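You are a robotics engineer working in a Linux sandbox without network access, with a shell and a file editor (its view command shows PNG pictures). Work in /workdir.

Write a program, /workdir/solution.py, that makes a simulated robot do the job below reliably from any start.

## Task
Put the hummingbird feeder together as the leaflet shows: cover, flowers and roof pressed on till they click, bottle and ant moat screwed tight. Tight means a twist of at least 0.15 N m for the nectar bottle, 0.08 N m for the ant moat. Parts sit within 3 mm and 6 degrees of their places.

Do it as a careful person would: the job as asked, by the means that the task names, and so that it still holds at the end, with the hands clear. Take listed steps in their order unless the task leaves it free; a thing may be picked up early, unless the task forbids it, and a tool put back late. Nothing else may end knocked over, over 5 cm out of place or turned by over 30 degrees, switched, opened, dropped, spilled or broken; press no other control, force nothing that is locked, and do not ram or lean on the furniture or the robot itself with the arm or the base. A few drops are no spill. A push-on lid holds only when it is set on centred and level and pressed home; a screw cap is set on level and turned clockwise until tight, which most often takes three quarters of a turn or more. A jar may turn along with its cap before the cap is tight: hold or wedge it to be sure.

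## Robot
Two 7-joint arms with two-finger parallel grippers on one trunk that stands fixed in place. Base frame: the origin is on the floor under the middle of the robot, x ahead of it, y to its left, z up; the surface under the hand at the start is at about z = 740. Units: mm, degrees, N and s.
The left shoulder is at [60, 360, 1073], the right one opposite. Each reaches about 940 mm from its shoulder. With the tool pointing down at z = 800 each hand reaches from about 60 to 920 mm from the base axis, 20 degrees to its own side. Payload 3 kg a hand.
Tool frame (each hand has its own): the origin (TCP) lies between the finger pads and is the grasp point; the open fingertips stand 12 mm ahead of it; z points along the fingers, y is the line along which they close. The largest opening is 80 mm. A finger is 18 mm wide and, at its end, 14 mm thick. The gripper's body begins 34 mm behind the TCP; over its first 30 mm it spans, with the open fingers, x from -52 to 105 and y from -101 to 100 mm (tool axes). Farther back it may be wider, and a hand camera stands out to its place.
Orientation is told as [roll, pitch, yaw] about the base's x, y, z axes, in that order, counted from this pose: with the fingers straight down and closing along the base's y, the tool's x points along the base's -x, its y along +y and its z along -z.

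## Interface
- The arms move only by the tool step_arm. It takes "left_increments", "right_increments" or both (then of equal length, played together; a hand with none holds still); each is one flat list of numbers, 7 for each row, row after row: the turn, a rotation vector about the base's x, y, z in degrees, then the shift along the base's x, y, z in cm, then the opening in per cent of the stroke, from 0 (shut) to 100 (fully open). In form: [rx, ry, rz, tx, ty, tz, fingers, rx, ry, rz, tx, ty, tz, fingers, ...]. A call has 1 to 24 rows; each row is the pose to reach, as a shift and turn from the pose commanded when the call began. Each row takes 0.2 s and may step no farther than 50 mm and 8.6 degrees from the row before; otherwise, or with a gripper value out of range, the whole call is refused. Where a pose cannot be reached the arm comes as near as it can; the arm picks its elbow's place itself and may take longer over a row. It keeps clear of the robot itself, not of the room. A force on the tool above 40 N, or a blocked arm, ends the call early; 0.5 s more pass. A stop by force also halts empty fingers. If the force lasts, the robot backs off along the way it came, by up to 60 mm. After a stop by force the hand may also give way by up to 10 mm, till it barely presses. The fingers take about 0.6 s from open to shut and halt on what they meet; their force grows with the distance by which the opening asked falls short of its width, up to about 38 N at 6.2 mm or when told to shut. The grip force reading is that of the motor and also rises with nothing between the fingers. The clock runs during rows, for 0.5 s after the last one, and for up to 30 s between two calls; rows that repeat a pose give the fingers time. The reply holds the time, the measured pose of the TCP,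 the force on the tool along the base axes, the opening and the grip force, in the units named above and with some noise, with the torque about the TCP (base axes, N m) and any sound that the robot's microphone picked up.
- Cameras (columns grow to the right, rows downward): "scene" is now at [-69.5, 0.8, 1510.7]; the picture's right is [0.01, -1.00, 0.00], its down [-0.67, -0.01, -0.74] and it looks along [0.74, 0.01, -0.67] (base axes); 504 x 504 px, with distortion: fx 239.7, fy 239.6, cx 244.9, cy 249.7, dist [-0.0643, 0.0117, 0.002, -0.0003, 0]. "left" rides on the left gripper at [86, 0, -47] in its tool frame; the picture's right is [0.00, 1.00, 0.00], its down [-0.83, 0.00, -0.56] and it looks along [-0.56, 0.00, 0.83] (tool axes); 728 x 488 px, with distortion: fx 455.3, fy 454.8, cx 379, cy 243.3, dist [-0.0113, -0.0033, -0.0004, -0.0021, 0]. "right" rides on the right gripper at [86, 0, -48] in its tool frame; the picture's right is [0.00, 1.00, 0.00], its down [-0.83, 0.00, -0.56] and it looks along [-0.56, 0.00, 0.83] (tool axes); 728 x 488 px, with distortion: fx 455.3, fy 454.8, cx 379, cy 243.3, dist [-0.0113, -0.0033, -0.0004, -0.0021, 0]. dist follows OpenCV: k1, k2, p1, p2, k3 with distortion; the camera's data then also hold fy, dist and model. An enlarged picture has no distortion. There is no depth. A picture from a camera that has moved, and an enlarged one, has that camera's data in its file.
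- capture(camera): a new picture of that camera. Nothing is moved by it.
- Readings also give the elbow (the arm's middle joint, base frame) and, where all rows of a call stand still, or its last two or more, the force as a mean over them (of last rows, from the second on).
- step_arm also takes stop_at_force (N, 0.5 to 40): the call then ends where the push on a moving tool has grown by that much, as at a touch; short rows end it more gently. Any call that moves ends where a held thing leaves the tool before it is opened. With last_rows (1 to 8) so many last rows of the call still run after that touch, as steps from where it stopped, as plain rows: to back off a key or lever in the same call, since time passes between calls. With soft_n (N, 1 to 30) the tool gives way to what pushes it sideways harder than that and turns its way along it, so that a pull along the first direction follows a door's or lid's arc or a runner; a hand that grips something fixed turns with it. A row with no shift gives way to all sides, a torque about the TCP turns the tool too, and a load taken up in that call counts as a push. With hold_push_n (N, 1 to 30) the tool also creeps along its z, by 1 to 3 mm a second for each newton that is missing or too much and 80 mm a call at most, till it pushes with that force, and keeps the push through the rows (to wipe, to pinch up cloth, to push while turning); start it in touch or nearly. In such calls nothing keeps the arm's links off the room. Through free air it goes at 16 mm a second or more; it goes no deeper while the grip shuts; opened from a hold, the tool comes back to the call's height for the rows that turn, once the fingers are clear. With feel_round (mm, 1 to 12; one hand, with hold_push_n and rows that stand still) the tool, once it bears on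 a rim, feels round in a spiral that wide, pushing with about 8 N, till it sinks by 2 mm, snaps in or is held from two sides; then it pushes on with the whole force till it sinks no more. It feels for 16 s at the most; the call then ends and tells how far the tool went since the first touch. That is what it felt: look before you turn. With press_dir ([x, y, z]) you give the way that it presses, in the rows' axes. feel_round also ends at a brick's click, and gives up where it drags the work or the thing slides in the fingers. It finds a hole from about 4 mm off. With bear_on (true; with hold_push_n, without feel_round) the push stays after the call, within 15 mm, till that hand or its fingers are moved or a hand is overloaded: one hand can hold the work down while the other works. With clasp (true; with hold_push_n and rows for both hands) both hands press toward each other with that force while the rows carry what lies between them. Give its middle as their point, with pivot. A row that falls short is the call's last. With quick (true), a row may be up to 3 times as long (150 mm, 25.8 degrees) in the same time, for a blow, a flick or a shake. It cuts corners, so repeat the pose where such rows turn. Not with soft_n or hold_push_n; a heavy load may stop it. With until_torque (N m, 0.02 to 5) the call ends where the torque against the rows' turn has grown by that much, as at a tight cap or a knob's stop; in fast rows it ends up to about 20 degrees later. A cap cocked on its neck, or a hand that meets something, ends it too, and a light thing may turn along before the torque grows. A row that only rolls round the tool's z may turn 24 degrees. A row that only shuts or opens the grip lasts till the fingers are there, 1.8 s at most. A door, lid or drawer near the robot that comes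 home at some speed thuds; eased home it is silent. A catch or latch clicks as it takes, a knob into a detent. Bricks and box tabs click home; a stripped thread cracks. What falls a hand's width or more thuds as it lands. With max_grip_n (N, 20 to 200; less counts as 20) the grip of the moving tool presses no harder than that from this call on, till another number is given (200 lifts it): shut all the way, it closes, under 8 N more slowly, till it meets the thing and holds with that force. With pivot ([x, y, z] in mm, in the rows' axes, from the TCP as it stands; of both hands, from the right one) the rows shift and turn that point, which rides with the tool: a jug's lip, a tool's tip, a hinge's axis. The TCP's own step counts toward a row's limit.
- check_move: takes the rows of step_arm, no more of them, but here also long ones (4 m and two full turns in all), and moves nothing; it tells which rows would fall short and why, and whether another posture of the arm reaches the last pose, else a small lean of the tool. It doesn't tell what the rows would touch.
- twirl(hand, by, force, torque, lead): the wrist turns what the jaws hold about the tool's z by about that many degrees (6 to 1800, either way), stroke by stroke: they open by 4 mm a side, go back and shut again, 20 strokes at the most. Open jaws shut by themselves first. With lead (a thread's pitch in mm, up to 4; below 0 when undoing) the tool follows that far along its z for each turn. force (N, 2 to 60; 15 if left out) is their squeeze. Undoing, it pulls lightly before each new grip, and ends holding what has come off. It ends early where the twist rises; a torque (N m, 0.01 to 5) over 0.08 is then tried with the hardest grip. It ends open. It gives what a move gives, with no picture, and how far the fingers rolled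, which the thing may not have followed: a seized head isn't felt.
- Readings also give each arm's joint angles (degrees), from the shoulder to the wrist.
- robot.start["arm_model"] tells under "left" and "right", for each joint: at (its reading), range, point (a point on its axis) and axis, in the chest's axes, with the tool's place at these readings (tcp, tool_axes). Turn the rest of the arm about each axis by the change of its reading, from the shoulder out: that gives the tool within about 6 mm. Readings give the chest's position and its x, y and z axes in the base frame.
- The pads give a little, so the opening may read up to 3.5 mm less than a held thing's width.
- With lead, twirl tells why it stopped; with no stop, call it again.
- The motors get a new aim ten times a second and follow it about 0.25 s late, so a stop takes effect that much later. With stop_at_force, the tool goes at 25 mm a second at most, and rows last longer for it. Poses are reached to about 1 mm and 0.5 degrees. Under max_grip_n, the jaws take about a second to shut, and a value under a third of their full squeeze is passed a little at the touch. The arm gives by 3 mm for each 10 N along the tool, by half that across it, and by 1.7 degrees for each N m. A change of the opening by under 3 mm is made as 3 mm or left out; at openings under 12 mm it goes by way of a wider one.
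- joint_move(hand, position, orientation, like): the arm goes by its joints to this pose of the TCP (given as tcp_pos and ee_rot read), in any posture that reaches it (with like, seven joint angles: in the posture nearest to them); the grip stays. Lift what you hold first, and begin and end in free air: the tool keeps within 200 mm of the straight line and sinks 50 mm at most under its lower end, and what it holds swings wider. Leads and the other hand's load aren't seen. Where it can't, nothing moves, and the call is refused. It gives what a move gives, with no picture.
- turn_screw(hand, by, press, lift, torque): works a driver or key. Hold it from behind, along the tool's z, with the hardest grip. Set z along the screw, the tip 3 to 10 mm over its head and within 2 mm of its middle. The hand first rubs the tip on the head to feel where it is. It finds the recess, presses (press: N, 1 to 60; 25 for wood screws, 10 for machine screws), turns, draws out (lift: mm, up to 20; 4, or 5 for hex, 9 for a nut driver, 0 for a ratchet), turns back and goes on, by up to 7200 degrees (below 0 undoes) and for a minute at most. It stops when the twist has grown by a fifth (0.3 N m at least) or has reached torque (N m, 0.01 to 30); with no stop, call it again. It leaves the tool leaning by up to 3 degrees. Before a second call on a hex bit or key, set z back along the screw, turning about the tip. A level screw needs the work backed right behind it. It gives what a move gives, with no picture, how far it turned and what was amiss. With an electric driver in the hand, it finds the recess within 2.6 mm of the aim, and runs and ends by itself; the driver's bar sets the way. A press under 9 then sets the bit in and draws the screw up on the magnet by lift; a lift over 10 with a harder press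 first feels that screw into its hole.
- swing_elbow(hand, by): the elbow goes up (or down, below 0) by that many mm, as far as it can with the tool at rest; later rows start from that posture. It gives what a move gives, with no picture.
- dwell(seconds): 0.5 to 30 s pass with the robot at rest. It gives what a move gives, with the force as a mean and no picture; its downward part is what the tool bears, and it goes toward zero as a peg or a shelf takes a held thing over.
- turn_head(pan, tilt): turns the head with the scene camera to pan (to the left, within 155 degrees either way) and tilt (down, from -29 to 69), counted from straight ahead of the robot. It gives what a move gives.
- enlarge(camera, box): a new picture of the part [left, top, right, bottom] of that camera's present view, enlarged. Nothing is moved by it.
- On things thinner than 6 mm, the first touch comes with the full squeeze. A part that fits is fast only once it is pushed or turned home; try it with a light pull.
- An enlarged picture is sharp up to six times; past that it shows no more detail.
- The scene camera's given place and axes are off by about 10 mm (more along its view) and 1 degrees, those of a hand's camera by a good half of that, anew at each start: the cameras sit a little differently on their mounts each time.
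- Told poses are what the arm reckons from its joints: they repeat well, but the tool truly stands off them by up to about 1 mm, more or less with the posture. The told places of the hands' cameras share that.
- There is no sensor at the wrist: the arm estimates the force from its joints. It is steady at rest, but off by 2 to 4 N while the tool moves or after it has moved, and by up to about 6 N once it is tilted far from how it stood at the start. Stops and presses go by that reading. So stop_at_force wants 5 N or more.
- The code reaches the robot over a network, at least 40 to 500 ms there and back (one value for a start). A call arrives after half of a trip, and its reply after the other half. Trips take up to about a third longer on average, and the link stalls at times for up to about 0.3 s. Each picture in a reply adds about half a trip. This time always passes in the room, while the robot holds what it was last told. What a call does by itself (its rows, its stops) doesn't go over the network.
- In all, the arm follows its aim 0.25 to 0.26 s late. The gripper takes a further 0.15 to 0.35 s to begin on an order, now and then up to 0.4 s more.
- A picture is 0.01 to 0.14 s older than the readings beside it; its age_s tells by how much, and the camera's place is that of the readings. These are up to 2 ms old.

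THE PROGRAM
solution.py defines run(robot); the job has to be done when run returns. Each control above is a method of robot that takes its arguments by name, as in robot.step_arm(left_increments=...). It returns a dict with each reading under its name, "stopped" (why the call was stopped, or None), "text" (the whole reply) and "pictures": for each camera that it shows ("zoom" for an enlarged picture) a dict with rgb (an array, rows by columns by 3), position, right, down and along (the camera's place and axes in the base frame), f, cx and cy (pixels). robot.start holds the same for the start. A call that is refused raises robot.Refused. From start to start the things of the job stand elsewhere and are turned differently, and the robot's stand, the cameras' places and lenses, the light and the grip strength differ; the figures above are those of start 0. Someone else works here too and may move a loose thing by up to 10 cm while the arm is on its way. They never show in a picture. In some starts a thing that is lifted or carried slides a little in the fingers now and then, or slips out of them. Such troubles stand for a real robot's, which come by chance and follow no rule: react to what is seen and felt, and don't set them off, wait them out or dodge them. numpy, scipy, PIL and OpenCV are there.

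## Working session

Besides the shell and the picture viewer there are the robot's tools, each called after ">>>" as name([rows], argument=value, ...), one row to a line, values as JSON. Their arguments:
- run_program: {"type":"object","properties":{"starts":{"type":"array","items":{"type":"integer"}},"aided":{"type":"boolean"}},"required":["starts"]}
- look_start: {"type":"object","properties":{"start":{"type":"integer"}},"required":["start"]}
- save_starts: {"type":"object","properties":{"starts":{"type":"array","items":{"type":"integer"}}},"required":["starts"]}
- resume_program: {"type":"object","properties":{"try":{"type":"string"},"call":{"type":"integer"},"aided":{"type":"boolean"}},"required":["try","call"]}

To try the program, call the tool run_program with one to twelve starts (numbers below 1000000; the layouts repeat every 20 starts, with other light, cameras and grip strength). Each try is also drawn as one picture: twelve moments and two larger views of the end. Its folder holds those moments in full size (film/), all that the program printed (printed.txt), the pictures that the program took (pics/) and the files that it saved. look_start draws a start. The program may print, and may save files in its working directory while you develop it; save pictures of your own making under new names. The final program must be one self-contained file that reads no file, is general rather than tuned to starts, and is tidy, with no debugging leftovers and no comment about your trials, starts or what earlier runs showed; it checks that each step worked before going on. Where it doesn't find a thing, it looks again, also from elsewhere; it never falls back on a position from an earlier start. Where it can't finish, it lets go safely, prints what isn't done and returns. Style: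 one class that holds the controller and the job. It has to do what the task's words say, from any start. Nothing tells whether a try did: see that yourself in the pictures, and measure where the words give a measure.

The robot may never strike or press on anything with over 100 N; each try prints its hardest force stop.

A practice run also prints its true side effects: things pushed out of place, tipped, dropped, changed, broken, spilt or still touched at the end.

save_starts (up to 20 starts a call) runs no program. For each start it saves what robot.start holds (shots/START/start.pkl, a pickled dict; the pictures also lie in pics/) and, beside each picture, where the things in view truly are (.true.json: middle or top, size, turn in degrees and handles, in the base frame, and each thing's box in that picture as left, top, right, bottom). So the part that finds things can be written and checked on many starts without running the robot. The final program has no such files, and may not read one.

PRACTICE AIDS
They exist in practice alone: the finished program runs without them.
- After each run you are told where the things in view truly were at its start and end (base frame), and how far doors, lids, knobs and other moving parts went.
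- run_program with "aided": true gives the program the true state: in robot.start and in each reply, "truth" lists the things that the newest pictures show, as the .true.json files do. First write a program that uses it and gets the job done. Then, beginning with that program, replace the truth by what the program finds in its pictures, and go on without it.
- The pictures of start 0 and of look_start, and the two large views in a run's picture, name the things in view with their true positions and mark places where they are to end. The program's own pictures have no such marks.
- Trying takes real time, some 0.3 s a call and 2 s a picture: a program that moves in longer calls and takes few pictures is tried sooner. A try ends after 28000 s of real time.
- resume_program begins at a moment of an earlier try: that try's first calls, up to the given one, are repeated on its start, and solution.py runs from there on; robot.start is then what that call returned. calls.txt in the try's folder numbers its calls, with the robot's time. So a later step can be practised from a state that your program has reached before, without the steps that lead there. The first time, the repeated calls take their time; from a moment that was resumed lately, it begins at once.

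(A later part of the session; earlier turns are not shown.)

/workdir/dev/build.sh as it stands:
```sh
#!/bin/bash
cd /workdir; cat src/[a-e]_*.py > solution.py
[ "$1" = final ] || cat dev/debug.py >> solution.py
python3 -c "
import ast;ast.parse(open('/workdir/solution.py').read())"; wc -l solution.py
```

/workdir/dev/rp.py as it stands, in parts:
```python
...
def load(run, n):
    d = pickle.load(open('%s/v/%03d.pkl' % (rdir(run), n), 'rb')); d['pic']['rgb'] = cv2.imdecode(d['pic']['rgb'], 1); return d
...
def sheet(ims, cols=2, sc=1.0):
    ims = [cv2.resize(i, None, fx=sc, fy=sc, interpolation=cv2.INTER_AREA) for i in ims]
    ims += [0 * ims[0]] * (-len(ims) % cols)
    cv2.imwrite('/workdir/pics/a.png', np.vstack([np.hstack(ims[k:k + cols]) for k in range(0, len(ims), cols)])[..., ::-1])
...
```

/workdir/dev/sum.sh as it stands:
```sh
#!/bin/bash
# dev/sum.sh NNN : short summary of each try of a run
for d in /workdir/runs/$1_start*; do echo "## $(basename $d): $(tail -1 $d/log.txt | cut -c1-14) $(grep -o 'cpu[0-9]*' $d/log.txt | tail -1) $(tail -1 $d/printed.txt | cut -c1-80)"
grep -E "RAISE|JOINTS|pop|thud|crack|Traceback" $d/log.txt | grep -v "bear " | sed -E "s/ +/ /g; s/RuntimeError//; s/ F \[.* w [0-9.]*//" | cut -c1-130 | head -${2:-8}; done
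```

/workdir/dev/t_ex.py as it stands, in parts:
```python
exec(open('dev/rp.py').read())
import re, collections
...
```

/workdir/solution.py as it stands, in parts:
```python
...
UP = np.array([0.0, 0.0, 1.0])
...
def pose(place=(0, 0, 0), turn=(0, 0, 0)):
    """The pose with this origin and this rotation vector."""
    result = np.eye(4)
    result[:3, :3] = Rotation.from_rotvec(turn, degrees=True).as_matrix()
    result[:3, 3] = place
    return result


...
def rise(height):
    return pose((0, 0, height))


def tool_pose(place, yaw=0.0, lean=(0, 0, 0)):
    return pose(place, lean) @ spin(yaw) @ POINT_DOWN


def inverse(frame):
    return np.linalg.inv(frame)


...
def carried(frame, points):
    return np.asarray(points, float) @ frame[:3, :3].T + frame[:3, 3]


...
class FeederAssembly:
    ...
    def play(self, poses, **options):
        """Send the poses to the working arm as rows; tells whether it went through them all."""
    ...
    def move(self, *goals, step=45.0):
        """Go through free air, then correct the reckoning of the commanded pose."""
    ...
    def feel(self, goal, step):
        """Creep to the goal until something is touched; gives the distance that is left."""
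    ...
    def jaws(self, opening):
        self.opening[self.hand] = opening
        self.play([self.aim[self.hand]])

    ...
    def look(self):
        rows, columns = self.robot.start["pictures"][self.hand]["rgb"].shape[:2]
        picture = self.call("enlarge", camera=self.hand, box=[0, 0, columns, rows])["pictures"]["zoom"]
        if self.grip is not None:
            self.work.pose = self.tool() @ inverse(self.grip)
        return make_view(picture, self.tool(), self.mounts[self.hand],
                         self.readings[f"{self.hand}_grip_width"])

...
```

```bash
cd /workdir; dev/sum.sh 042 5; for s in 103 105; do echo "#### $s"; sed -n '/===== lay_in washer/,$p' runs/042_start$s/log.txt | grep -vE "observe True (roof|moat|bottle|perch|flower tray|leaflet)" | cut -c1-260 | head -75; done
```

```text
## 042_start100: 1003.1 c518    cpu190 The feeder is assembled.
1003.1 c518 JOINTS [-147.1, 55.3, 127.5, 150.7, -42.6, 75.2, 9.5]
## 042_start101:  990.1 c488  = cpu190 The feeder is assembled.
 439.2 c206 JOINTS [120.9, -39.7, -136.4, 131.0, -57.6, 31.4, 12.3]
 440.6 c207 JOINTS [121.3, -39.5, -136.6, 131.0, -57.8, 31.6, 12.8]
## 042_start102: 1167.4 c511  = cpu203 The feeder is assembled.
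 894.1 c389 JOINTS [-111.5, -61.1, 138.0, 62.3, 38.6, 69.1, -42.8]
 904.9 c392 JOINTS joint_move [69.1, 50.5, -47.1, 56.0, 34.4, 85.1, -40.6]
 920.7 c399 JOINTS [145.6, 44.6, -125.5, 148.6, 38.4, 66.6, -76.2]
 922.9 c401 JOINTS [145.6, 44.5, -125.5, 148.5, 38.3, 66.6, -76.6]
 924.8 c402 JOINTS [144.0, 41.6, -120.2, 151.6, 41.3, 59.9, -77.5]
## 042_start103: 1159.0 c466  = cpu365 Not done: washer, bottle, roof, moat.
 441.1 c213 RAISE move ('the arm was stopped on its way')
 496.2 c237 RAISE fetch ('the washer is not where it was seen')
 526.0 c248 JOINTS [-93.6, -19.0, 139.7, 119.9, 16.6, 46.4, -127.7]
 535.1 c251 JOINTS joint_move [89.1, 7.5, -43.4, 113.2, 5.9, 61.3, -120.2]
 597.4 c272 RAISE fetch ('the washer is not where it was seen')
## 042_start104: 1131.6 c511  = cpu227 The feeder is assembled.
 159.7 c54 RAISE fetch ('the fingers did not get the ring')
## 042_start105:  552.3 c293  = cpu180 Not done: washer, bottle, roof, moat.
 412.4 c202 RAISE fetch ('the fingers did not get the washer')
 435.8 c217 RAISE move ('the arm was stopped on its way')
 459.1 c231 RAISE fetch ('the fingers met something at the washer')
 470.3 c239 RAISE fetch ('the fingers met something at the washer')
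 489.4 c252 RAISE fetch ('the fingers met something at the washer')
## 042_start106: 1194.0 c523  = cpu222 The feeder is assembled.
 209.3 c70 RAISE fetch ('the cover is not where it was seen')
 545.8 c226 RAISE move ('the arm was stopped on its way')
 599.7 c254 JOINTS [102.7, 31.1, -141.9, 146.4, 21.4, 60.8, -54.0]
 878.7 c376 JOINTS [102.0, 32.2, -141.8, 145.5, 21.7, 62.5, -54.4]
 885.0 c377 JOINTS joint_move [-74.0, -30.9, 34.6, 145.7, 19.4, 61.7, -52.7]
## 042_start107: 1021.0 c524  = cpu201 The feeder is assembled.
## 042_start108: 1172.6 c517    cpu218 The feeder is assembled.
 555.8 c237 RAISE fetch ('the bottle is not where it was seen')
 839.7 c361 JOINTS [-138.6, 51.6, 132.9, 155.9, -37.7, 69.4, -8.1]
 841.5 c362 JOINTS [-146.6, 55.6, 127.1, 150.5, -42.9, 75.7, 9.8]
 897.4 c393 JOINTS [-146.3, 55.9, 128.1, 149.4, -42.1, 77.2, 9.7]
 903.8 c394 JOINTS joint_move [31.0, -53.3, -50.0, 149.7, -39.8, 75.3, 7.8]
## 042_start109: 1174.4 c512  = cpu187 The feeder is assembled.
 491.7 c207 JOINTS [-147.0, 55.0, 127.3, 150.3, -42.1, 75.5, 8.8]
 532.4 c229 JOINTS [-146.8, 55.4, 128.3, 149.3, -41.4, 77.1, 8.7]
 539.1 c230 JOINTS joint_move [30.5, -52.9, -49.9, 149.7, -39.0, 75.0, 6.7]
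 543.0 c231 JOINTS [157.2, -51.0, -123.5, 79.5, -42.8, 72.1, -17.0]
 546.5 c233 JOINTS [158.4, -46.3, -121.2, 72.4, -38.6, 81.4, -19.8]
## 042_start110: 1056.8 c516  = cpu235 The feeder is assembled.
 480.8 c216 JOINTS [-145.6, 54.5, 129.1, 152.8, -41.2, 73.5, 5.2]
 481.8 c217 JOINTS [-147.1, 55.1, 127.5, 150.5, -42.3, 75.3, 9.1]
 514.8 c239 JOINTS [-147.0, 55.6, 128.5, 149.6, -41.6, 76.8, 8.9]
 521.6 c240 JOINTS joint_move [30.2, -53.0, -49.7, 150.0, -39.4, 74.7, 7.0]
 525.1 c241 JOINTS [152.8, -46.5, -122.1, 89.2, -41.4, 68.0, -15.3]
## 042_start111: 1199.3 c573    cpu246 The feeder is assembled.
 486.9 c220 RAISE hover ('the flower needs another grip')
 503.1 c226 JOINTS [-111.9, -19.2, 145.2, 150.8, 40.5, 16.9, -63.7]
 506.5 c228 JOINTS [-114.1, -21.0, 148.0, 150.1, 43.7, 16.0, -66.1]
 508.9 c229 JOINTS [-109.7, -28.4, 146.2, 146.4, 59.8, 17.9, -77.9]
 510.2 c230 JOINTS [-109.8, -28.3, 146.2, 146.4, 59.8, 17.9, -77.9]
#### 103
 420.3 c201  ===== lay_in washer
 420.3 c201    plan left washer [652.7 384.  752. ] T0.0 y0 m0.78 cost14.5 open42 slant0 pitch0 gz13.8 tw25
 429.3 c204    LOOK 49 left [652.5 383.3 875.8] tw25 sl0 j7 -33.5 cpu153
 429.3 c204    observe True washer [653.7 384.2 752. ] T0.0 y0 m0.77
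 429.3 c204    plan left washer [653.7 384.2 752. ] T0.0 y0 m0.77 cost11.5 open42 slant0 pitch0 gz13.8 tw25
 431.3 c206    LOOK 50 left [653.1 384.8 800.4] tw25 sl0 j7 -37.2 cpu154
 431.3 c206    observe True washer [653.1 385.  752. ] T0.0 y0 m0.74
 431.3 c206    plan left washer [653.4 384.6 752. ] T0.0 y-1 m0.74 cost11.5 open42 slant0 pitch0 gz13.8 tw24
 435.5 c208    ARM left {'stop_at_force': 7} [653.7, 384.5, 765.9] [0.2, 0.2, -18.4] F [-1.1, -1.0, 2.2] M [0.05, -0.04, 0.15] w 41.6 []
 436.5 c209    ARM left {} [653.7, 384.6, 765.9] [-0.3, 0.0, -18.4] F [-0.7, -1.1, -0.7] M [0.15, -0.08, 0.07] w 23.6 []
 436.5 c210    LOOK 51 left [653.7 384.6 765.9] tw24 sl0 j7 -38.9 cpu154
 436.5 c210    held True m0.52 washer [653.5 384.7 752. ] T0.0 y-1 m0.74 change [0. 0. 0.] [ 0. -0. -0.]
 438.3 c212    LOOK 52 left [653.6 384.8 796.2] tw24 sl0 j7 -37.4 cpu154
 438.3 c212    held True m0.45 washer [653.4 384.9 782.3] T0.0 y-1 m0.74 change [0. 0. 0.] [ 0. -0. -0.]
 441.1 c213      ARM left {} [450.2, 85.1, 868.7] [-0.2, 0.0, -80.7] F [-1.4, -0.6, 0.1] M [0.14, 0.06, -0.05] w 22.6 ['stopped in row 10 (left hand): the held thing left the tool; the commanded pose is now the measured one']
 441.1 c213      RAISE move RuntimeError('the arm was stopped on its way')
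 441.1 c214    LOOK 53 left [450.2  85.1 868.7] tw-1 sl0 j7 -48.3 cpu154
 441.1 c214    held False m0.03 washer [450.2  85.4 854.8] T0.1 y-63 m0.74 change [0. 0. 0.] [ 0. -0. -0.]
 441.1 c214    FORGET washer [450.2  85.4 854.8] T0.1 y-63 m0.74
 442.6 c215    ARM left {} [450.2, 85.1, 868.7] [-0.2, -0.1, -80.8] F [0.9, -1.8, 1.5] M [0.21, 0.25, -0.07] w 41.6 []
 445.1 c218     LOOK 54 left [438.2  81.4 937.6] tw-2 sl0 j7 -46.8 cpu154
 445.1 c218     measure False [-0.   2.4  0.6] washer [439.4  71.2 783.1] T1.0 y6 m0.15
 445.1 c218    search_feeder []
 449.5 c220     LOOK 55 left [451.   75.1 937.9] tw-71 sl0 j7 -116.2 cpu156
 449.5 c220     measure False [-0.7  3.3  1.2] washer [438.8  72.2 783.6] T3.9 y6 m0.02
 449.5 c220    search_feeder []
 455.9 c222     LOOK 56 left [426.7  71.6 937.2] tw71 sl0 j7 26.0 cpu158
 455.9 c222     measure False [-1.4  2.1 -0.3] washer [438.1  70.9 782.1] T0.9 y6 m0.19
 455.9 c222    search_feeder []
 458.9 c224    LOOK 57 left [393.4  95.5 979.7] tw74 sl0 j7 30.9 cpu159
 466.5 c227    LOOK 58 left [507.5  94.8 980.1] tw-94 sl0 j7 -140.3 cpu161
 474.4 c230    LOOK 59 left [393.4  75.5 979.8] tw95 sl0 j7 51.6 cpu162
 479.9 c232    LOOK 60 left [ 560.2  250.6 1129.9] tw-33 sl0 j7 -73.2 cpu164
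 487.0 c235    LOOK 61 right [ 519.3 -259.9 1129.7] tw33 sl0 j7 -87.4 cpu164
 487.0 c235    new washer [ 552.3 -477.   753.6] T33.1 y-97 m0.55
 487.0 c235    plan right washer [ 552.3 -477.   753.6] T33.1 y-97 m0.55 cost15.7 open42 slant33 pitch0 gz13.8 tw30
 496.2 c237    LOOK 62 right [ 554.6 -409.7  857.1] tw24 sl33 j7 -26.7 cpu170
 496.2 c237    observe False washer [ 552.3 -477.   753.6] T33.1 y-97 m0.55
 496.2 c237    FORGET washer [ 552.3 -477.   753.6] T33.1 y-97 m0.55
 496.2 c237    RAISE fetch RuntimeError('the washer is not where it was seen')
 500.8 c240    LOOK 63 right [ 519.9 -522.8  980.1] tw30 sl0 j7 -76.8 cpu171
 506.5 c242    LOOK 64 right [ 521.6 -426.4  980.3] tw-95 sl0 j7 42.5 cpu172
 514.2 c245    LOOK 65 right [ 582.9 -524.6  979.9] tw94 sl0 j7 -133.1 cpu174
 519.8 c247     LOOK 66 right [427.7  63.4 937.1] tw-71 sl0 j7 3.0 cpu176
 519.8 c247     measure False [-2.2 -0.6  2.6] washer [437.3  68.3 785. ] T1.1 y6 m0.19
 519.8 c247    search_feeder []
 526.0 c248      JOINTS [-93.6, -19.0, 139.7, 119.9, 16.6, 46.4, -127.7]
 526.0 c249     LOOK 67 right [451.9  65.  938. ] tw71 sl0 j7 -127.7 cpu177
 526.0 c249     measure False [1.1 1.3 0.4] washer [440.6  70.1 782.8] T1.2 y6 m0.00
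 526.0 c249    search_feeder []
 535.1 c251    JOINTS joint_move [89.1, 7.5, -43.4, 113.2, 5.9, 61.3, -120.2]
 536.9 c253    LOOK 68 right [ 560.3   -0.7 1120.6] tw90 sl0 j7 -141.5 cpu179
 549.0 c258    LOOK 69 left [ 540.3  519.7 1120. ] tw-134 sl0 j7 -152.9 cpu179
 558.0 c261    LOOK 70 left [ 449.8  400.1 1150.4] tw39 sl0 j7 6.1 cpu182
 563.4 c264    LOOK 71 right [ 360.  -139.9 1150.2] tw-81 sl0 j7 37.7 cpu182
 563.4 c264    observe False moat [ 710.7 -227.5  738.7] T0.0 y-0 m0.81
 563.4 c264    FORGET moat [ 710.7 -227.5  738.7] T0.0 y-0 m0.81
 563.4 c264    new moat [ 714.8 -231.1  735.4] T4.3 y0 m0.77
 576.5 c266    LOOK 72 right [ 520.1 -260.2 1130.1] tw33 sl0 j7 -68.9 cpu191
 583.6 c269    LOOK 73 left [ 560.   249.6 1130.3] tw-33 sl0 j7 -72.1 cpu192
 583.6 c269    new washer [ 552.  -475.8  753.4] T32.8 y-91 m0.58
 583.6 c269    plan right washer [ 552.  -475.8  753.4] T32.8 y-91 m0.58 cost18.0 open42 slant33 pitch0 gz13.8 tw32
 597.4 c272    LOOK 74 right [ 553.  -408.3  858. ] tw24 sl33 j7 -39.9 cpu198
 597.4 c272    observe False washer [ 552.  -475.8  753.4] T32.8 y-91 m0.58
 597.4 c272    FORGET washer [ 552.  -475.8  753.4] T32.8 y-91 m0.58
 597.4 c272    RAISE fetch RuntimeError('the washer is not where it was seen')
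 602.0 c275    LOOK 75 right [ 519.6 -522.9  980.1] tw31 sl0 j7 -73.2 cpu198
 607.7 c277    LOOK 76 right [ 521.4 -424.9  979.8] tw-95 sl0 j7 52.9 cpu200
 615.4 c280    LOOK 77 right [ 583.  -524.2  979.6] tw94 sl0 j7 -142.0 cpu201
 620.9 c282     LOOK 78 right [427.4  63.7 937. ] tw-71 sl0 j7 26.7 cpu203
 620.9 c282     measure False [-2.2 -0.5  0.5] washer [437.3  68.3 782.9] T2.1 y6 m0.20
 620.9 c282    search_feeder []
 627.2 c284     LOOK 79 right [451.8  65.8 938. ] tw71 sl0 j7 -111.4 cpu204
 627.2 c284     measure False [ 1.4 -0.   1.9] washer [440.9  68.8 784.4] T1.2 y6 m0.00
 627.2 c284    search_feeder []
#### 105
 393.4 c191  ===== lay_in washer
 393.4 c191    plan left washer [550.9 396.8 752. ] T0.0 y-0 m0.79 cost13.3 open42 slant0 pitch0 gz13.8 tw5
 402.3 c194    LOOK 48 left [551.3 396.  876.1] tw5 sl0 j7 -36.6 cpu151
 402.3 c194    observe True washer [550.5 397.7 752. ] T0.0 y0 m0.77
 402.3 c194    plan left washer [550.5 397.7 752. ] T0.0 y0 m0.77 cost10.3 open42 slant0 pitch0 gz13.8 tw5
 404.4 c196    LOOK 49 left [550.1 397.9 800.4] tw5 sl0 j7 -32.4 cpu151
 404.4 c196    observe True washer [550.3 398.1 752. ] T0.0 y0 m0.77
 404.4 c196    plan left washer [550.4 397.9 752. ] T0.0 y-0 m0.77 cost10.3 open42 slant0 pitch0 gz13.8 tw5
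 408.6 c198    ARM left {'stop_at_force': 7} [550.6, 398.2, 765.5] [-0.1, 0.2, -35.9] F [0.3, 0.0, 1.0] M [0.08, 0.11, 0.18] w 42.3 []
 410.1 c199    ARM left {} [550.4, 398.1, 765.5] [-0.1, 0.2, -35.9] F [0.3, -0.1, 1.0] M [0.08, 0.11, 0.16] w 18.5 ['stopped in row 1 (left hand): the held thing left the tool; the commanded pose is now the measured one']
 410.1 c200    LOOK 50 left [550.4 398.1 765.5] tw5 sl0 j7 -30.4 cpu152
 410.1 c200    held True m0.42 washer [550.5 398.  752. ] T0.0 y-0 m0.77 change [-0.  0.  0.] [-0. -0. -0.]
 412.4 c202    LOOK 51 left [550.7 398.1 795.3] tw5 sl0 j7 -31.8 cpu152
 412.4 c202    held False m0.11 washer [550.9 398.  781.8] T0.2 y-0 m0.77 change [-0.  0.  0.] [-0. -0. -0.]
 412.4 c202    RAISE fetch RuntimeError('the fingers did not get the washer')
 412.4 c203    LOOK 52 left [550.7 398.1 795.3] tw5 sl0 j7 -31.8 cpu152
 412.4 c203    held False m0.11 washer [550.9 398.  781.8] T0.2 y-0 m0.77 change [-0.  0.  0.] [-0. -0. -0.]
 412.4 c203    FORGET washer [550.9 398.  781.8] T0.2 y-0 m0.77
 414.1 c204    ARM left {} [550.7, 398.1, 795.3] [0.0, 0.0, -35.9] F [1.0, -0.8, -0.2] M [0.24, 0.22, -0.14] w 41.6 []
 417.5 c207    LOOK 53 left [503.3 432.2 980.2] tw-0 sl0 j7 -47.5 cpu152
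 417.5 c207    new washer [551.  393.3 749.5] T8.1 y-31 m0.81
 417.5 c207    new perch tray [629.8 582.3 740.1] T0.0 y177 m0.63
 417.5 c207    plan left washer [551.  393.3 749.5] T8.1 y-31 m0.81 cost10.5 open42 slant8 pitch0 gz13.8 tw6
 425.4 c209    LOOK 54 left [535.8 402.5 872.2] tw5 sl8 j7 -46.5 cpu158
 425.4 c209    observe True washer [549.1 395.7 752. ] T0.0 y-2 m0.75
 425.4 c209    observe False perch tray [629.8 582.3 740.1] T0.0 y177 m0.63
 425.4 c209    plan left washer [549.1 395.7 752. ] T0.0 y-2 m0.75 cost10.7 open42 slant0 pitch0 gz13.8 tw21
 428.0 c211    LOOK 55 left [549.3 395.9 801.1] tw21 sl0 j7 -20.8 cpu159
 428.0 c211    observe True washer [549.  395.8 752. ] T0.0 y-2 m0.78
 428.0 c211    plan left washer [549.1 395.7 752. ] T0.0 y-2 m0.78 cost10.5 open42 slant0 pitch0 gz13.8 tw21
 432.4 c213    ARM left {'stop_at_force': 7} [549.6, 395.6, 765.3] [0.1, -0.1, -20.1] F [0.9, -0.1, 0.4] M [0.09, 0.15, 0.17] w 41.6 []
 433.9 c214    ARM left {} [548.9, 396.7, 765.2] [-0.2, 0.3, -20.1] F [0.7, 0.2, -0.2] M [0.05, 0.18, 0.02] w 21.3 ['stopped in row 1 (left hand): the held thing left the tool; the commanded pose is now the measured one']
 433.9 c215    LOOK 56 left [548.9 396.7 765.2] tw21 sl0 j7 -20.3 cpu160
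 433.9 c215    held False m0.32 washer [549.4 396.5 752. ] T0.0 y-2 m0.78 change [0. 0. 0.] [ 0. -0.  0.]
 433.9 c216    LOOK 57 left [548.9 396.7 765.2] tw21 sl0 j7 -20.3 cpu160
 433.9 c216    held True m0.63 washer [549.4 396.5 752. ] T0.0 y-2 m0.78 change [0. 0. 0.] [ 0. -0.  0.]
 435.8 c217      ARM left {} [538.6, 370.1, 788.2] [-0.2, 0.1, -26.2] F [1.0, 0.2, 0.1] M [0.15, 0.31, -0.21] w 22.4 ['stopped in row 4 (left hand): the held thing left the tool; the commanded pose is now the measured one']
 435.8 c217      RAISE move RuntimeError('the arm was stopped on its way')
 435.8 c218    LOOK 58 left [538.6 370.1 788.2] tw18 sl0 j7 -22.6 cpu160
 435.8 c218    held False m0.06 washer [539.1 369.9 775. ] T0.2 y-8 m0.78 change [0. 0. 0.] [ 0. -0.  0.]
 435.8 c218    FORGET washer [539.1 369.9 775. ] T0.2 y-8 m0.78
 437.2 c219    ARM left {} [538.7, 369.8, 788.4] [-0.2, 0.2, -26.1] F [1.1, -1.1, 0.0] M [0.27, 0.31, -0.18] w 42.3 []
 440.7 c222    LOOK 59 left [487.1 395.3 980. ] tw14 sl0 j7 -32.8 cpu160
 446.4 c224    LOOK 60 left [579.3 411.8 979.4] tw-94 sl0 j7 -139.4 cpu162
 446.4 c224    new washer [539.2 372.7 741.9] T8.9 y172 m0.78
 446.4 c224    plan left washer [539.2 372.7 741.9] T8.9 y172 m0.78 cost17.1 open42 slant3 pitch6 gz13.8 tw-129
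 451.3 c226    LOOK 61 left [546.9 373.1 864.9] tw-129 sl3 j7 -173.3 cpu164
 451.3 c226    observe True washer [541.5 373.8 744. ] T0.0 y-0 m0.74
 451.3 c226    plan left washer [541.5 373.8 744. ] T0.0 y-0 m0.74 cost9.7 open42 slant0 pitch0 gz13.8 tw-119
 453.4 c228    LOOK 62 left [541.9 373.7 792.2] tw-119 sl0 j7 -162.0 cpu165
 453.4 c228    observe True washer [541.7 374.4 744. ] T0.0 y-0 m0.70
 453.4 c228    plan left washer [541.6 374.1 744. ] T0.0 y0 m0.70 cost9.5 open42 slant0 pitch0 gz13.8 tw-118
 457.8 c230    ARM left {'stop_at_force': 7} [541.9, 374.1, 764.1] [0.0, 0.0, -161.7] F [-0.4, 1.0, 0.0] M [-0.03, 0.07, 0.05] w 42.3 ['stopped in row 9 (left hand): touch']
 459.1 c231    ARM left {'stop_at_force': 7} [541.9, 374.1, 764.2] [0.0, 0.0, -161.7] F [1.1, 0.4, 0.2] M [0.06, 0.26, 0.06] w 42.3 ['stopped in row 3 (left hand): touch']
 459.1 c231    RAISE fetch RuntimeError('the fingers met something at the washer')
 460.6 c232    plan left washer [541.6 374.1 744. ] T0.0 y0 m0.70 cost9.6 open42 slant0 pitch0 gz13.8 tw-100
 462.4 c234    LOOK 63 left [541.8 374.3 867.5] tw-101 sl0 j7 -145.5 cpu166
 462.4 c234    observe True washer [541.1 374.1 744. ] T0.0 y-0 m0.72
 462.4 c234    plan left washer [541.1 374.1 744. ] T0.0 y-0 m0.72 cost9.3 open42 slant0 pitch0 gz13.8 tw-101
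 464.6 c236    LOOK 64 left [540.9 374.3 792. ] tw-101 sl0 j7 -144.7 cpu166
 464.6 c236    observe True washer [541.5 374.7 744. ] T0.0 y-0 m0.65
 464.6 c236    plan left washer [541.3 374.4 744. ] T0.0 y0 m0.65 cost9.3 open42 slant0 pitch0 gz13.8 tw-101
 469.0 c238    ARM left {'stop_at_force': 7} [541.9, 374.2, 763.8] [-0.2, 0.0, -143.9] F [1.2, 0.3, 0.8] M [-0.13, 0.19, 0.13] w 42.3 ['stopped in row 9 (left hand): touch']
 470.3 c239    ARM left {'stop_at_force': 7} [541.7, 373.9, 763.8] [-0.2, 0.0, -143.9] F [0.8, 1.6, 1.2] M [-0.19, 0.15, 0.16] w 42.3 ['stopped in row 3 (left hand): touch']
 470.3 c239    RAISE fetch RuntimeError('the fingers met something at the washer')
 471.9 c240    plan left washer [541.3 374.4 744. ] T0.0 y0 m0.65 cost9.4 open42 slant0 pitch0 gz13.8 tw-83
 473.6 c242    LOOK 65 left [540.6 374.  867.2] tw-82 sl0 j7 -127.2 cpu167
 473.6 c242    observe True washer [540.1 373.2 742. ] T4.0 y-0 m0.71
 473.6 c242    plan left washer [540.1 373.2 742. ] T4.0 y-0 m0.71 cost12.4 open42 slant4 pitch0 gz13.8 tw-84
 475.8 c244    LOOK 66 left [542.7 375.6 790.9] tw-84 sl4 j7 -132.7 cpu168
 475.8 c244    observe True washer [538.6 371.4 742.3] T10.5 y58 m0.61
 475.8 c244    plan left washer [538.6 371.4 742.3] T10.5 y58 m0.61 cost15.4 open42 slant11 pitch0 gz13.8 tw-78
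 479.1 c246    LOOK 67 left [533.7 363.8 790.1] tw-77 sl11 j7 -108.6 cpu170
 479.1 c246    observe True washer [539.  372.1 741.6] T14.5 y-153 m0.63
 479.1 c246    plan left washer [540.8 374.2 743.7] T2.2 y-152 m0.63 cost9.5 open42 slant2 pitch0 gz13.8 tw-73
```

```bash
cd /workdir; for s in 106 110; do grep -B6 -A12 "left the tool" runs/042_start$s/log.txt | cut -c1-220; done; for d in runs/0[34]*; do grep -A14 "===== lay_in washer" $d/log.txt | grep -E "ARM.*\{\}" | head -1 | sed -E "s/.*ARM (left|right) \{\} (\[[^]]*\]) (\[[^]]*\]).* w ([0-9.]+) (.*)/\2 \3 \4 \5/" | cut -c1-90 | sed "s|^|$(basename $d) |"; done
```

```text
 536.6 c221    observe True washer [549.9 315.3 752. ] T0.0 y-0 m0.76
 536.6 c221    plan left washer [550.2 315.3 752. ] T0.0 y-0 m0.76 cost10.9 open42 slant0 pitch0 gz13.8 tw50
 541.9 c223    ARM left {'stop_at_force': 7} [550.6, 315.0, 766.2] [0.0, -0.2, -0.2] F [1.3, -0.6, -1.5] M [0.02, 0.15, 0.19] w 42.2 []
 543.6 c224    ARM left {} [550.6, 314.9, 766.3] [0.0, -0.2, -0.2] F [1.5, -0.7, -1.5] M [0.01, 0.17, 0.19] w 23.0 []
 543.6 c225    LOOK 56 left [550.6 314.9 766.3] tw50 sl0 j7 -17.5 cpu171
 543.6 c225    held True m0.60 washer [550.2 314.9 752. ] T0.0 y-0 m0.76 change [0. 0. 0.] [ 0. -0. -0.]
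 545.8 c226     ARM left {} [550.6, 315.2, 795.4] [0.0, -0.2, -0.2] F [0.3, -1.9, -1.2] M [0.28, -0.03, 0.05] w 22.1 ['stopped in row 5 (left hand): the held thing left the tool; the commanded pose is now the measured on
 545.8 c226     RAISE move RuntimeError('the arm was stopped on its way')
 545.8 c227    LOOK 57 left [550.6 315.2 795.4] tw50 sl0 j7 -15.4 cpu171
 545.8 c227    held False m0.08 washer [550.2 315.2 781.1] T0.0 y-0 m0.76 change [0. 0. 0.] [ 0. -0. -0.]
 545.8 c227    FORGET washer [550.2 315.2 781.1] T0.0 y-0 m0.76
 547.9 c228    ARM left {} [550.6, 314.8, 795.1] [0.0, -0.2, -0.2] F [0.8, -2.6, -1.5] M [0.36, 0.05, 0.06] w 42.2 []
 551.9 c231    LOOK 58 left [492.3 315.7 980.1] tw51 sl0 j7 15.2 cpu171
 558.9 c233    LOOK 59 left [594.7 352.6 979.9] tw-94 sl0 j7 -144.1 cpu173
 558.9 c233    new washer [548.  312.4 746.7] T10.2 y-110 m0.78
 558.9 c233    plan left washer [548.  312.4 746.7] T10.2 y-110 m0.78 cost18.2 open42 slant4 pitch6 gz13.8 tw-83
 564.0 c235    LOOK 60 left [550.8 322.9 869.5] tw-84 sl4 j7 -148.3 cpu176
 564.0 c235    observe True washer [551.  315.4 752. ] T0.0 y0 m0.73
 564.0 c235    plan left washer [551.  315.4 752. ] T0.0 y0 m0.73 cost11.5 open42 slant0 pitch0 gz13.8 tw-94
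038_start0 [662.4, 363.6, 766.2] [-0.1, 0.0, -0.2] 22.4 ['stopped in row 1 (left hand): the held thin
038_start10 [620.2, 369.4, 765.6] [-0.2, -0.2, -17.8] 23.5 []
038_start11 [633.1, 518.6, 765.9] [0.3, -0.1, -18.0] 23.8 []
038_start12 [546.2, 504.1, 766.2] [0.0, 0.1, -18.2] 23.4 []
038_start16 [530.4, 313.8, 765.3] [0.1, 0.2, -17.9] 23.8 []
038_start17 [520.9, 373.6, 766.3] [0.2, -0.3, -35.9] 23.2 []
038_start19 [522.6, 428.3, 765.6] [0.2, 0.1, -36.0] 23.4 []
038_start2 [526.0, 450.2, 765.5] [0.0, -0.1, -35.8] 23.4 []
038_start4 [667.1, 385.6, 766.7] [0.2, -0.2, -18.4] 23.6 []
038_start5 [552.0, 396.1, 766.2] [0.1, 0.0, -17.9] 22.9 []
038_start7 [566.8, 341.2, 765.8] [0.2, -0.1, -18.4] 23.5 []
038_start8 [632.5, 453.6, 765.7] [-0.1, 0.0, -35.9] 20.7 ['stopped in row 1 (left hand): the held thi
041_start1 [551.6, 437.7, 765.9] [0.1, -0.1, -18.5] 23.4 []
041_start10 [620.6, 370.3, 765.5] [0.1, 0.3, -18.2] 23.5 []
041_start13 [665.6, 255.7, 766.0] [0.0, -0.2, -17.9] 23.1 []
041_start14 [595.2, 486.2, 765.8] [0.2, 0.4, -18.1] 23.8 []
041_start15 [563.4, 281.1, 765.9] [0.1, 0.0, -17.9] 23.5 []
041_start16 [530.8, 314.6, 766.2] [0.0, 0.1, -36.3] 23.8 []
041_start18 [552.5, 414.1, 766.2] [0.0, -0.1, -18.7] 23.8 []
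041_start19 [522.0, 427.7, 766.1] [-0.2, 0.2, -36.2] 23.8 []
041_start3 [652.8, 384.3, 766.1] [0.0, 0.3, -18.0] 23.8 []
041_start4 [666.7, 385.9, 765.9] [-0.1, 0.2, -18.1] 23.6 []
041_start6 [550.0, 315.6, 766.1] [0.0, 0.1, 0.0] 23.5 []
041_start9 [610.4, 390.9, 765.6] [-0.2, -0.1, -17.9] 23.8 []
042_start100 [661.8, 363.7, 765.7] [0.2, 0.0, -0.2] 18.4 ['stopped in row 1 (left hand): the held thing
042_start101 [551.3, 436.8, 766.2] [0.3, 0.3, -18.2] 18.1 ['stopped in row 1 (left hand): the held thin
042_start102 [526.8, 451.2, 765.8] [0.0, -0.1, -18.5] 23.4 []
042_start103 [653.7, 384.6, 765.9] [-0.3, 0.0, -18.4] 23.6 []
042_start104 [668.2, 386.7, 765.8] [-0.1, 0.1, -18.1] 23.2 []
042_start105 [550.4, 398.1, 765.5] [-0.1, 0.2, -35.9] 18.5 ['stopped in row 1 (left hand): the held thi
042_start106 [550.6, 314.9, 766.3] [0.0, -0.2, -0.2] 23.0 []
042_start107 [565.7, 341.3, 765.2] [-0.1, 0.2, 0.2] 23.8 []
042_start108 [631.4, 453.3, 765.4] [-0.1, -0.2, -18.2] 23.7 []
042_start109 [610.7, 390.8, 765.6] [0.5, -0.2, -17.8] 23.6 []
042_start110 [621.4, 369.8, 765.7] [-0.2, 0.1, -18.1] 23.5 []
042_start111 [633.9, 520.1, 765.8] [0.2, -0.1, -19.1] 23.8 []grep: runs/030_start5/log.txt: No such file or directory
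grep: runs/031_start5/log.txt: No such file or directory
grep: runs/032_start5/log.txt: No such file or directory
grep: runs/033_start5/log.txt: No such file or directory
grep: runs/034_start5/log.txt: No such file or directory
grep: runs/035_start5/log.txt: No such file or directory
grep: runs/036_start5/log.txt: No such file or directory
grep: runs/037_start5/log.txt: No such file or directory
grep: runs/039_start16/log.txt: No such file or directory
grep: runs/040_start16/log.txt: No such file or directory
```

```bash
cd /workdir; for r in 042_start100 042_start101 038_start8 038_start0 042_start110; do echo "## $r"; sed -n '/===== lay_in washer/,/===== screw/p' runs/$r/log.txt | grep -E "ARM|held|INHAND|RAISE|measure|deliv" | sed -E "s/ F \[.*\] w / w /; s/the commanded pose.*//" | cut -c1-190 | head -16; done; grep -n "step_arm" runs/042_start105/calls.txt | sed -n '150,153p' | cut -c1-300
```

```text
## 042_start100
 436.8 c220    ARM left {'stop_at_force': 7} [661.8, 364.2, 765.4] [0.2, 0.0, -0.2] w 41.8 []
 438.1 c221    ARM left {} [661.8, 363.7, 765.7] [0.2, 0.0, -0.2] w 18.4 ['stopped in row 1 (left hand): the held thing left the tool; 
 438.1 c222    held True m0.45 washer [661.6 363.7 752. ] T0.0 y-0 m0.76 change [0. 0. 0.] [0. 0. 0.]
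 440.0 c224    held True m0.56 washer [661.5 363.6 782. ] T0.0 y-0 m0.76 change [0. 0. 0.] [0. 0. 0.]
 444.0 c227     held True m0.62 washer [483.  131.7 859.2] T0.0 y-72 m0.76 change [0. 0. 0.] [0. 0. 0.]
 444.0 c227     held True m0.61 washer [483.  131.7 859.2] T0.0 y-72 m0.76 change [0. 0. 0.] [0. 0. 0.]
 451.0 c230    ARM left {'stop_at_force': 7} [483.0, 131.4, 816.9] [0.2, 0.0, -72.9] w 23.5 ['stopped in row 12 (left hand): touch']
 451.0 c230   delivered washer [482.9 131.6 803.2] T0.0 y-73 m0.76 over seat [ 0.2 -0.5 20.7]
 452.2 c231   ARM left {} [483.1, 131.3, 816.9] [0.2, 0.0, -72.9] w 31.6 []
 455.1 c234    measure True [ 0.9 -0.6 -0.9] washer [483.2 131.  781.6] T0.6 y5 m0.76
## 042_start101
 439.2 c206    ARM left {'stop_at_force': 7} [551.2, 436.9, 766.0] [-0.1, 0.0, -18.2] w 42.5 []
 440.6 c207    ARM left {} [551.3, 436.8, 766.2] [0.3, 0.3, -18.2] w 18.1 ['stopped in row 1 (left hand): the held thing left the tool; 
 440.6 c208    held True m0.56 washer [551.7 436.7 752. ] T0.0 y-0 m0.72 change [ 0. -0.  0.] [-0. -0. -0.]
 442.6 c210    held True m0.56 washer [551.6 437.  781.7] T0.1 y-0 m0.72 change [ 0. -0.  0.] [-0. -0. -0.]
 445.6 c213     held True m0.44 washer [433.1 198.1 860. ] T0.1 y-47 m0.72 change [ 0. -0.  0.] [-0. -0. -0.]
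 445.6 c213     held True m0.44 washer [433.1 198.1 860. ] T0.1 y-47 m0.72 change [ 0. -0.  0.] [-0. -0. -0.]
 453.0 c216    ARM left {'stop_at_force': 7} [432.3, 201.1, 816.5] [0.3, 0.2, -65.5] w 23.3 ['stopped in row 12 (left hand): touch']
 453.0 c216   delivered washer [432.5 200.7 802.3] T0.1 y-47 m0.72 over seat [ 0.6  0.8 19.8]
 454.3 c217   ARM left {} [432.3, 201.1, 816.6] [0.3, 0.2, -65.5] w 31.4 []
 457.3 c220    measure True [ 0.6 -0.2 -1.3] washer [432.8 199.2 781.2] T2.1 y25 m0.60
## 038_start8
 440.0 c208    ARM left {'stop_at_force': 7} [632.5, 453.7, 765.6] [-0.1, 0.0, -35.8] w 41.7 []
 441.8 c209    ARM left {} [632.5, 453.6, 765.7] [-0.1, 0.0, -35.9] w 20.7 ['stopped in row 1 (left hand): the held thing left the tool; 
 441.8 c210    held True m0.43 washer [632.3 453.7 752. ] T0.0 y0 m0.76 ERR [-0.7  0.7 -0.5] trueT0 y-99 change [ 0. -0.  0.] [ 0. -0.  0.]
 443.6 c211     INHAND washer true [-0.4 -0.4 11.5] believed [ 0.2  0.  11.2] tilt 0 slant0 z796
 443.6 c212    held True m0.56 washer [631.8 453.7 781.8] T0.1 y0 m0.76 ERR [-0.2  0.7  0.3] trueT0 y-99 change [ 0. -0.  0.] [ 0. -0.  0.]
 446.6 c215     held True m0.51 washer [439.4 132.1 859.5] T0.2 y-41 m0.76 ERR [0.4 1.1 0. ] trueT0 y-140 change [ 0. -0.  0.] [ 0. -0.  0.]
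 446.6 c215     held True m0.49 washer [439.4 132.1 859.5] T0.2 y-41 m0.76 ERR [0.4 1.1 0. ] trueT0 y-140 change [ 0. -0.  0.] [ 0. -0.  0.]
 453.5 c218    ARM left {'stop_at_force': 7} [439.6, 134.0, 816.5] [0.0, 0.1, -77.0] w 23.4 ['stopped in row 12 (left hand): touch']
 453.5 c218   delivered washer [439.6 134.2 802.8] T0.1 y-41 m0.76 ERR [0.6 0.2 0.3] trueT0 y-140 over seat [ 0.4  0.1 20.3]
 454.9 c219   ARM left {} [439.5, 134.0, 816.5] [-0.1, 0.1, -77.0] w 31.6 []
 457.7 c222    measure True [-0.2  0.5 -0.6] washer [439.3 134.  781.9] T4.6 y7 m0.76 ERR [ 0.4  0.2 -0.6] trueT0 y-140
## 038_start0
 436.7 c214    ARM left {'stop_at_force': 7} [662.5, 363.5, 766.0] [-0.1, 0.0, 0.3] w 41.9 []
 438.2 c215    ARM left {} [662.4, 363.6, 766.2] [-0.1, 0.0, -0.2] w 22.4 ['stopped in row 1 (left hand): the held thing left the tool; 
 438.2 c216    held True m0.58 washer [661.8 363.6 752. ] T0.0 y-0 m0.77 ERR [-0.2  0.6 -0.5] trueT0 y-77 change [ 0. -0.  0.] [-0.  0. -0.]
 440.0 c217     INHAND washer true [ 0.4 -0.5 11.8] believed [ 0.6  0.  11.7] tilt 0 slant0 z796
 440.0 c218    held True m0.55 washer [661.8 363.5 781.6] T0.0 y-0 m0.77 ERR [-0.2  0.5  0.1] trueT0 y-77 change [ 0. -0.  0.] [-0.  0. -0.]
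 444.1 c221     held True m0.62 washer [480.5 117.9 859.7] T0.1 y-73 m0.77 ERR [ 0.5 -0.1  0.2] trueT0 y-150 change [ 0. -0.  0.] [-0.  0. -0.]
 444.1 c221     held True m0.63 washer [480.5 117.9 859.7] T0.1 y-73 m0.77 ERR [ 0.5 -0.1  0.2] trueT0 y-150 change [ 0. -0.  0.] [-0.  0. -0.]
 451.5 c224    ARM left {'stop_at_force': 7} [481.3, 118.6, 816.8] [0.0, 0.1, -72.9] w 22.4 ['stopped in row 12 (left hand): touch']
 451.5 c224   delivered washer [481.2 119.2 802.6] T0.1 y-73 m0.77 ERR [0.1 0.2 0.1] trueT0 y-150 over seat [ 0.4  0.1 20.1]
 452.7 c225   ARM left {} [481.2, 118.6, 816.8] [0.0, 0.1, -72.9] w 31.4 []
 455.6 c228    measure True [ 0.8 -0.2 -1.3] washer [481.8 118.6 781.2] T0.8 y6 m0.74 ERR [ 0.8 -0.5 -1.3] trueT0 y-150
## 042_start110
 491.3 c223    ARM left {'stop_at_force': 7} [621.4, 369.8, 765.6] [-0.2, 0.1, -18.1] w 42.9 []
 492.3 c224    ARM left {} [621.4, 369.8, 765.7] [-0.2, 0.1, -18.1] w 23.5 []
 492.3 c225    held True m0.62 washer [621.4 369.8 752. ] T0.0 y-0 m0.77 change [0. 0. 0.] [ 0. -0.  0.]
 494.2 c227    held True m0.55 washer [621.4 370.1 782.2] T0.1 y-0 m0.77 change [0. 0. 0.] [ 0. -0.  0.]
 497.4 c230     held True m0.57 washer [432.2 138.6 859.7] T0.2 y-60 m0.77 change [0. 0. 0.] [ 0. -0.  0.]
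 497.4 c230     held True m0.59 washer [432.2 138.6 859.7] T0.2 y-60 m0.77 change [0. 0. 0.] [ 0. -0.  0.]
 504.2 c233    ARM left {'stop_at_force': 7} [430.6, 139.2, 816.7] [-0.3, 0.1, -78.0] w 23.5 ['stopped in row 11 (left hand): touch']
 504.2 c233   delivered washer [430.6 139.2 803. ] T0.1 y-60 m0.77 over seat [-0.4 -0.5 20.6]
 505.4 c234   ARM left {} [430.7, 139.2, 816.7] [-0.3, 0.1, -78.5] w 31.6 []
 508.2 c237    measure True [ 0.1 -1.7 -3.7] washer [432.  138.2 778.7] T4.3 y30 m0.75
199:199 410.1 s step_arm
201:201 412.4 s step_arm
204:204 414.1 s step_arm
205:205 415.7 s step_arm
```

```bash
cd /workdir; python3 - <<'E'
exec(open('dev/rp.py').read())
ims=[]
for run,n in (('042_105',49),('042_105',50),('042_105',51),('042_100',51),('042_103',51),('042_103',52),('042_106',56),('042_105',56),('042_105',57)):
    d=load(run,n); im=d['pic']['rgb'][150:450,200:560].copy(); im=cv2.resize(im,None,fx=1.4,fy=1.4,interpolation=cv2.INTER_CUBIC)
    cv2.putText(im,'%s %d w%.1f'%(run,n,d['width']),(5,22),0,.7,(255,255,0),2); ims.append(im)
sheet(ims,3)
E
```

```text
(no output)
```

View /workdir/pics/a.png

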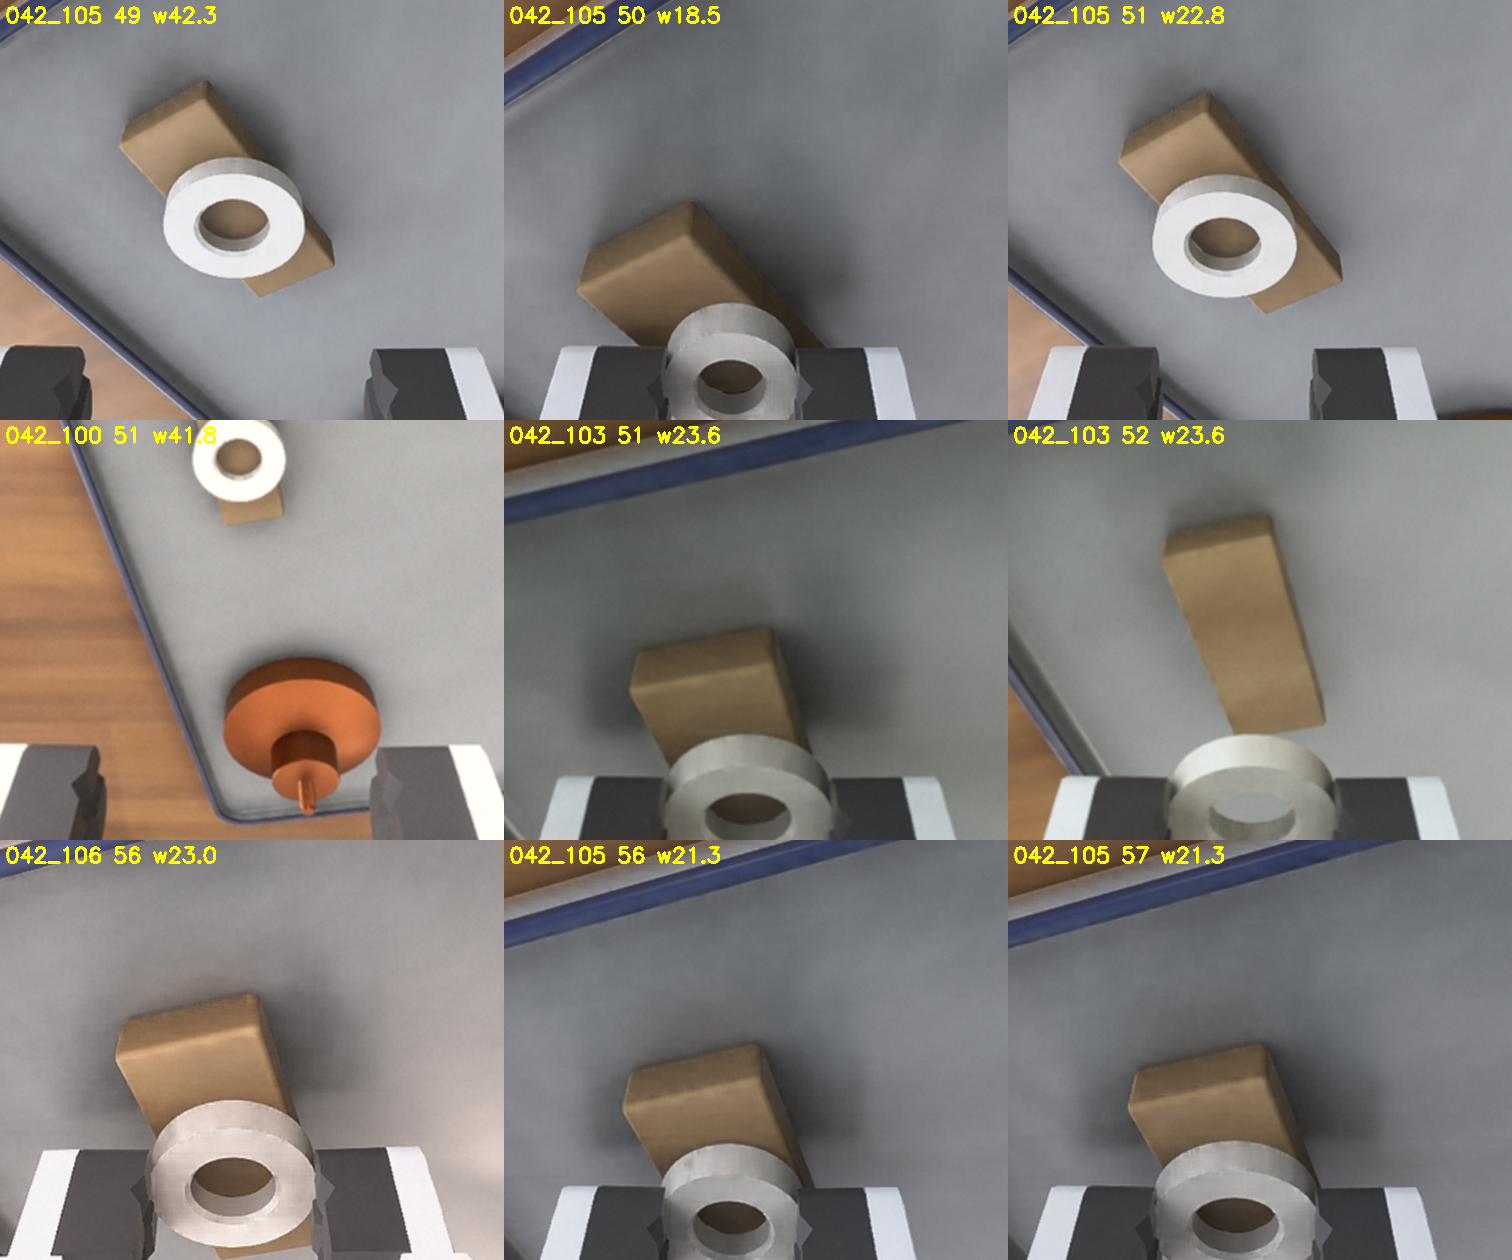

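```bash
cd /workdir
dev/build.sh; cat >> solution.py <<'E'

def _go(j):
    j.hand = 'left'
    def where():
        j.look(); o = [o for o in _S.truth if o['name'] == 'neck washer']
        return (np.array(o[0]['centre'], float), o[0]['tilt']) if o else (None, None)
    t = j.robot.start['truth']; t = t['things'] if isinstance(t, dict) else t
    c = np.array([o for o in t if o['name'] == 'neck washer'][0]['centre'], float)
    tray = [o for o in t if o['name'] == 'perch ring'][0]['yaw']
    yaw = tray + 90 + 30
    j.opening['left'] = 42.0
    j.move(tool_pose(c + 150 * UP, yaw))
    for dz in (0, 1, 1.8, 2.6, -0.8):
        for ask in (25.3, 24.4, 23.5, 22.5):
            j.opening['left'] = 42.0
            tool = tool_pose((c[0], c[1], 765.8 + dz), yaw)
            j.move(rise(30) @ tool); j.move(rise(10) @ tool); j.feel(tool, 4)
            z = j.tool()[2, 3]
            j.jaws(ask); w1, f1, s1 = j.readings['left_grip_width'], j.readings['left_grasp_force'], j.readings['stopped']
            ok = j.play([rise(k) @ tool for k in (4, 10, 14, 14)])
            ok &= j.play([pose((dx, 0, 14 + h)) @ tool for dx, h in ((0, 30), (0, 0), (0, 30), (0, 0), (3, 0), (-3, 0), (0, 0))])
            w2 = j.readings['left_grip_width']
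            p, tilt = where(); rel = carried(inverse(j.tool()), p)
            print('dz%.1f z%.1f ask%.1f w%.1f f%.1f %s w%.1f %s in hand %s tilt %d' % (dz, z, ask, w1, f1, 'STOP' if s1 else '', w2, 'ok' if ok else 'LEFT', rel, tilt))
            j.play([rise(k) @ tool for k in (8, 3, 0.7, 0.7)]); j.jaws(42.0); j.move(rise(30) @ tool)
            c, tilt = where()
            if c[2] < 752: print('off block'); return
E
```

```text
1680 solution.py
```

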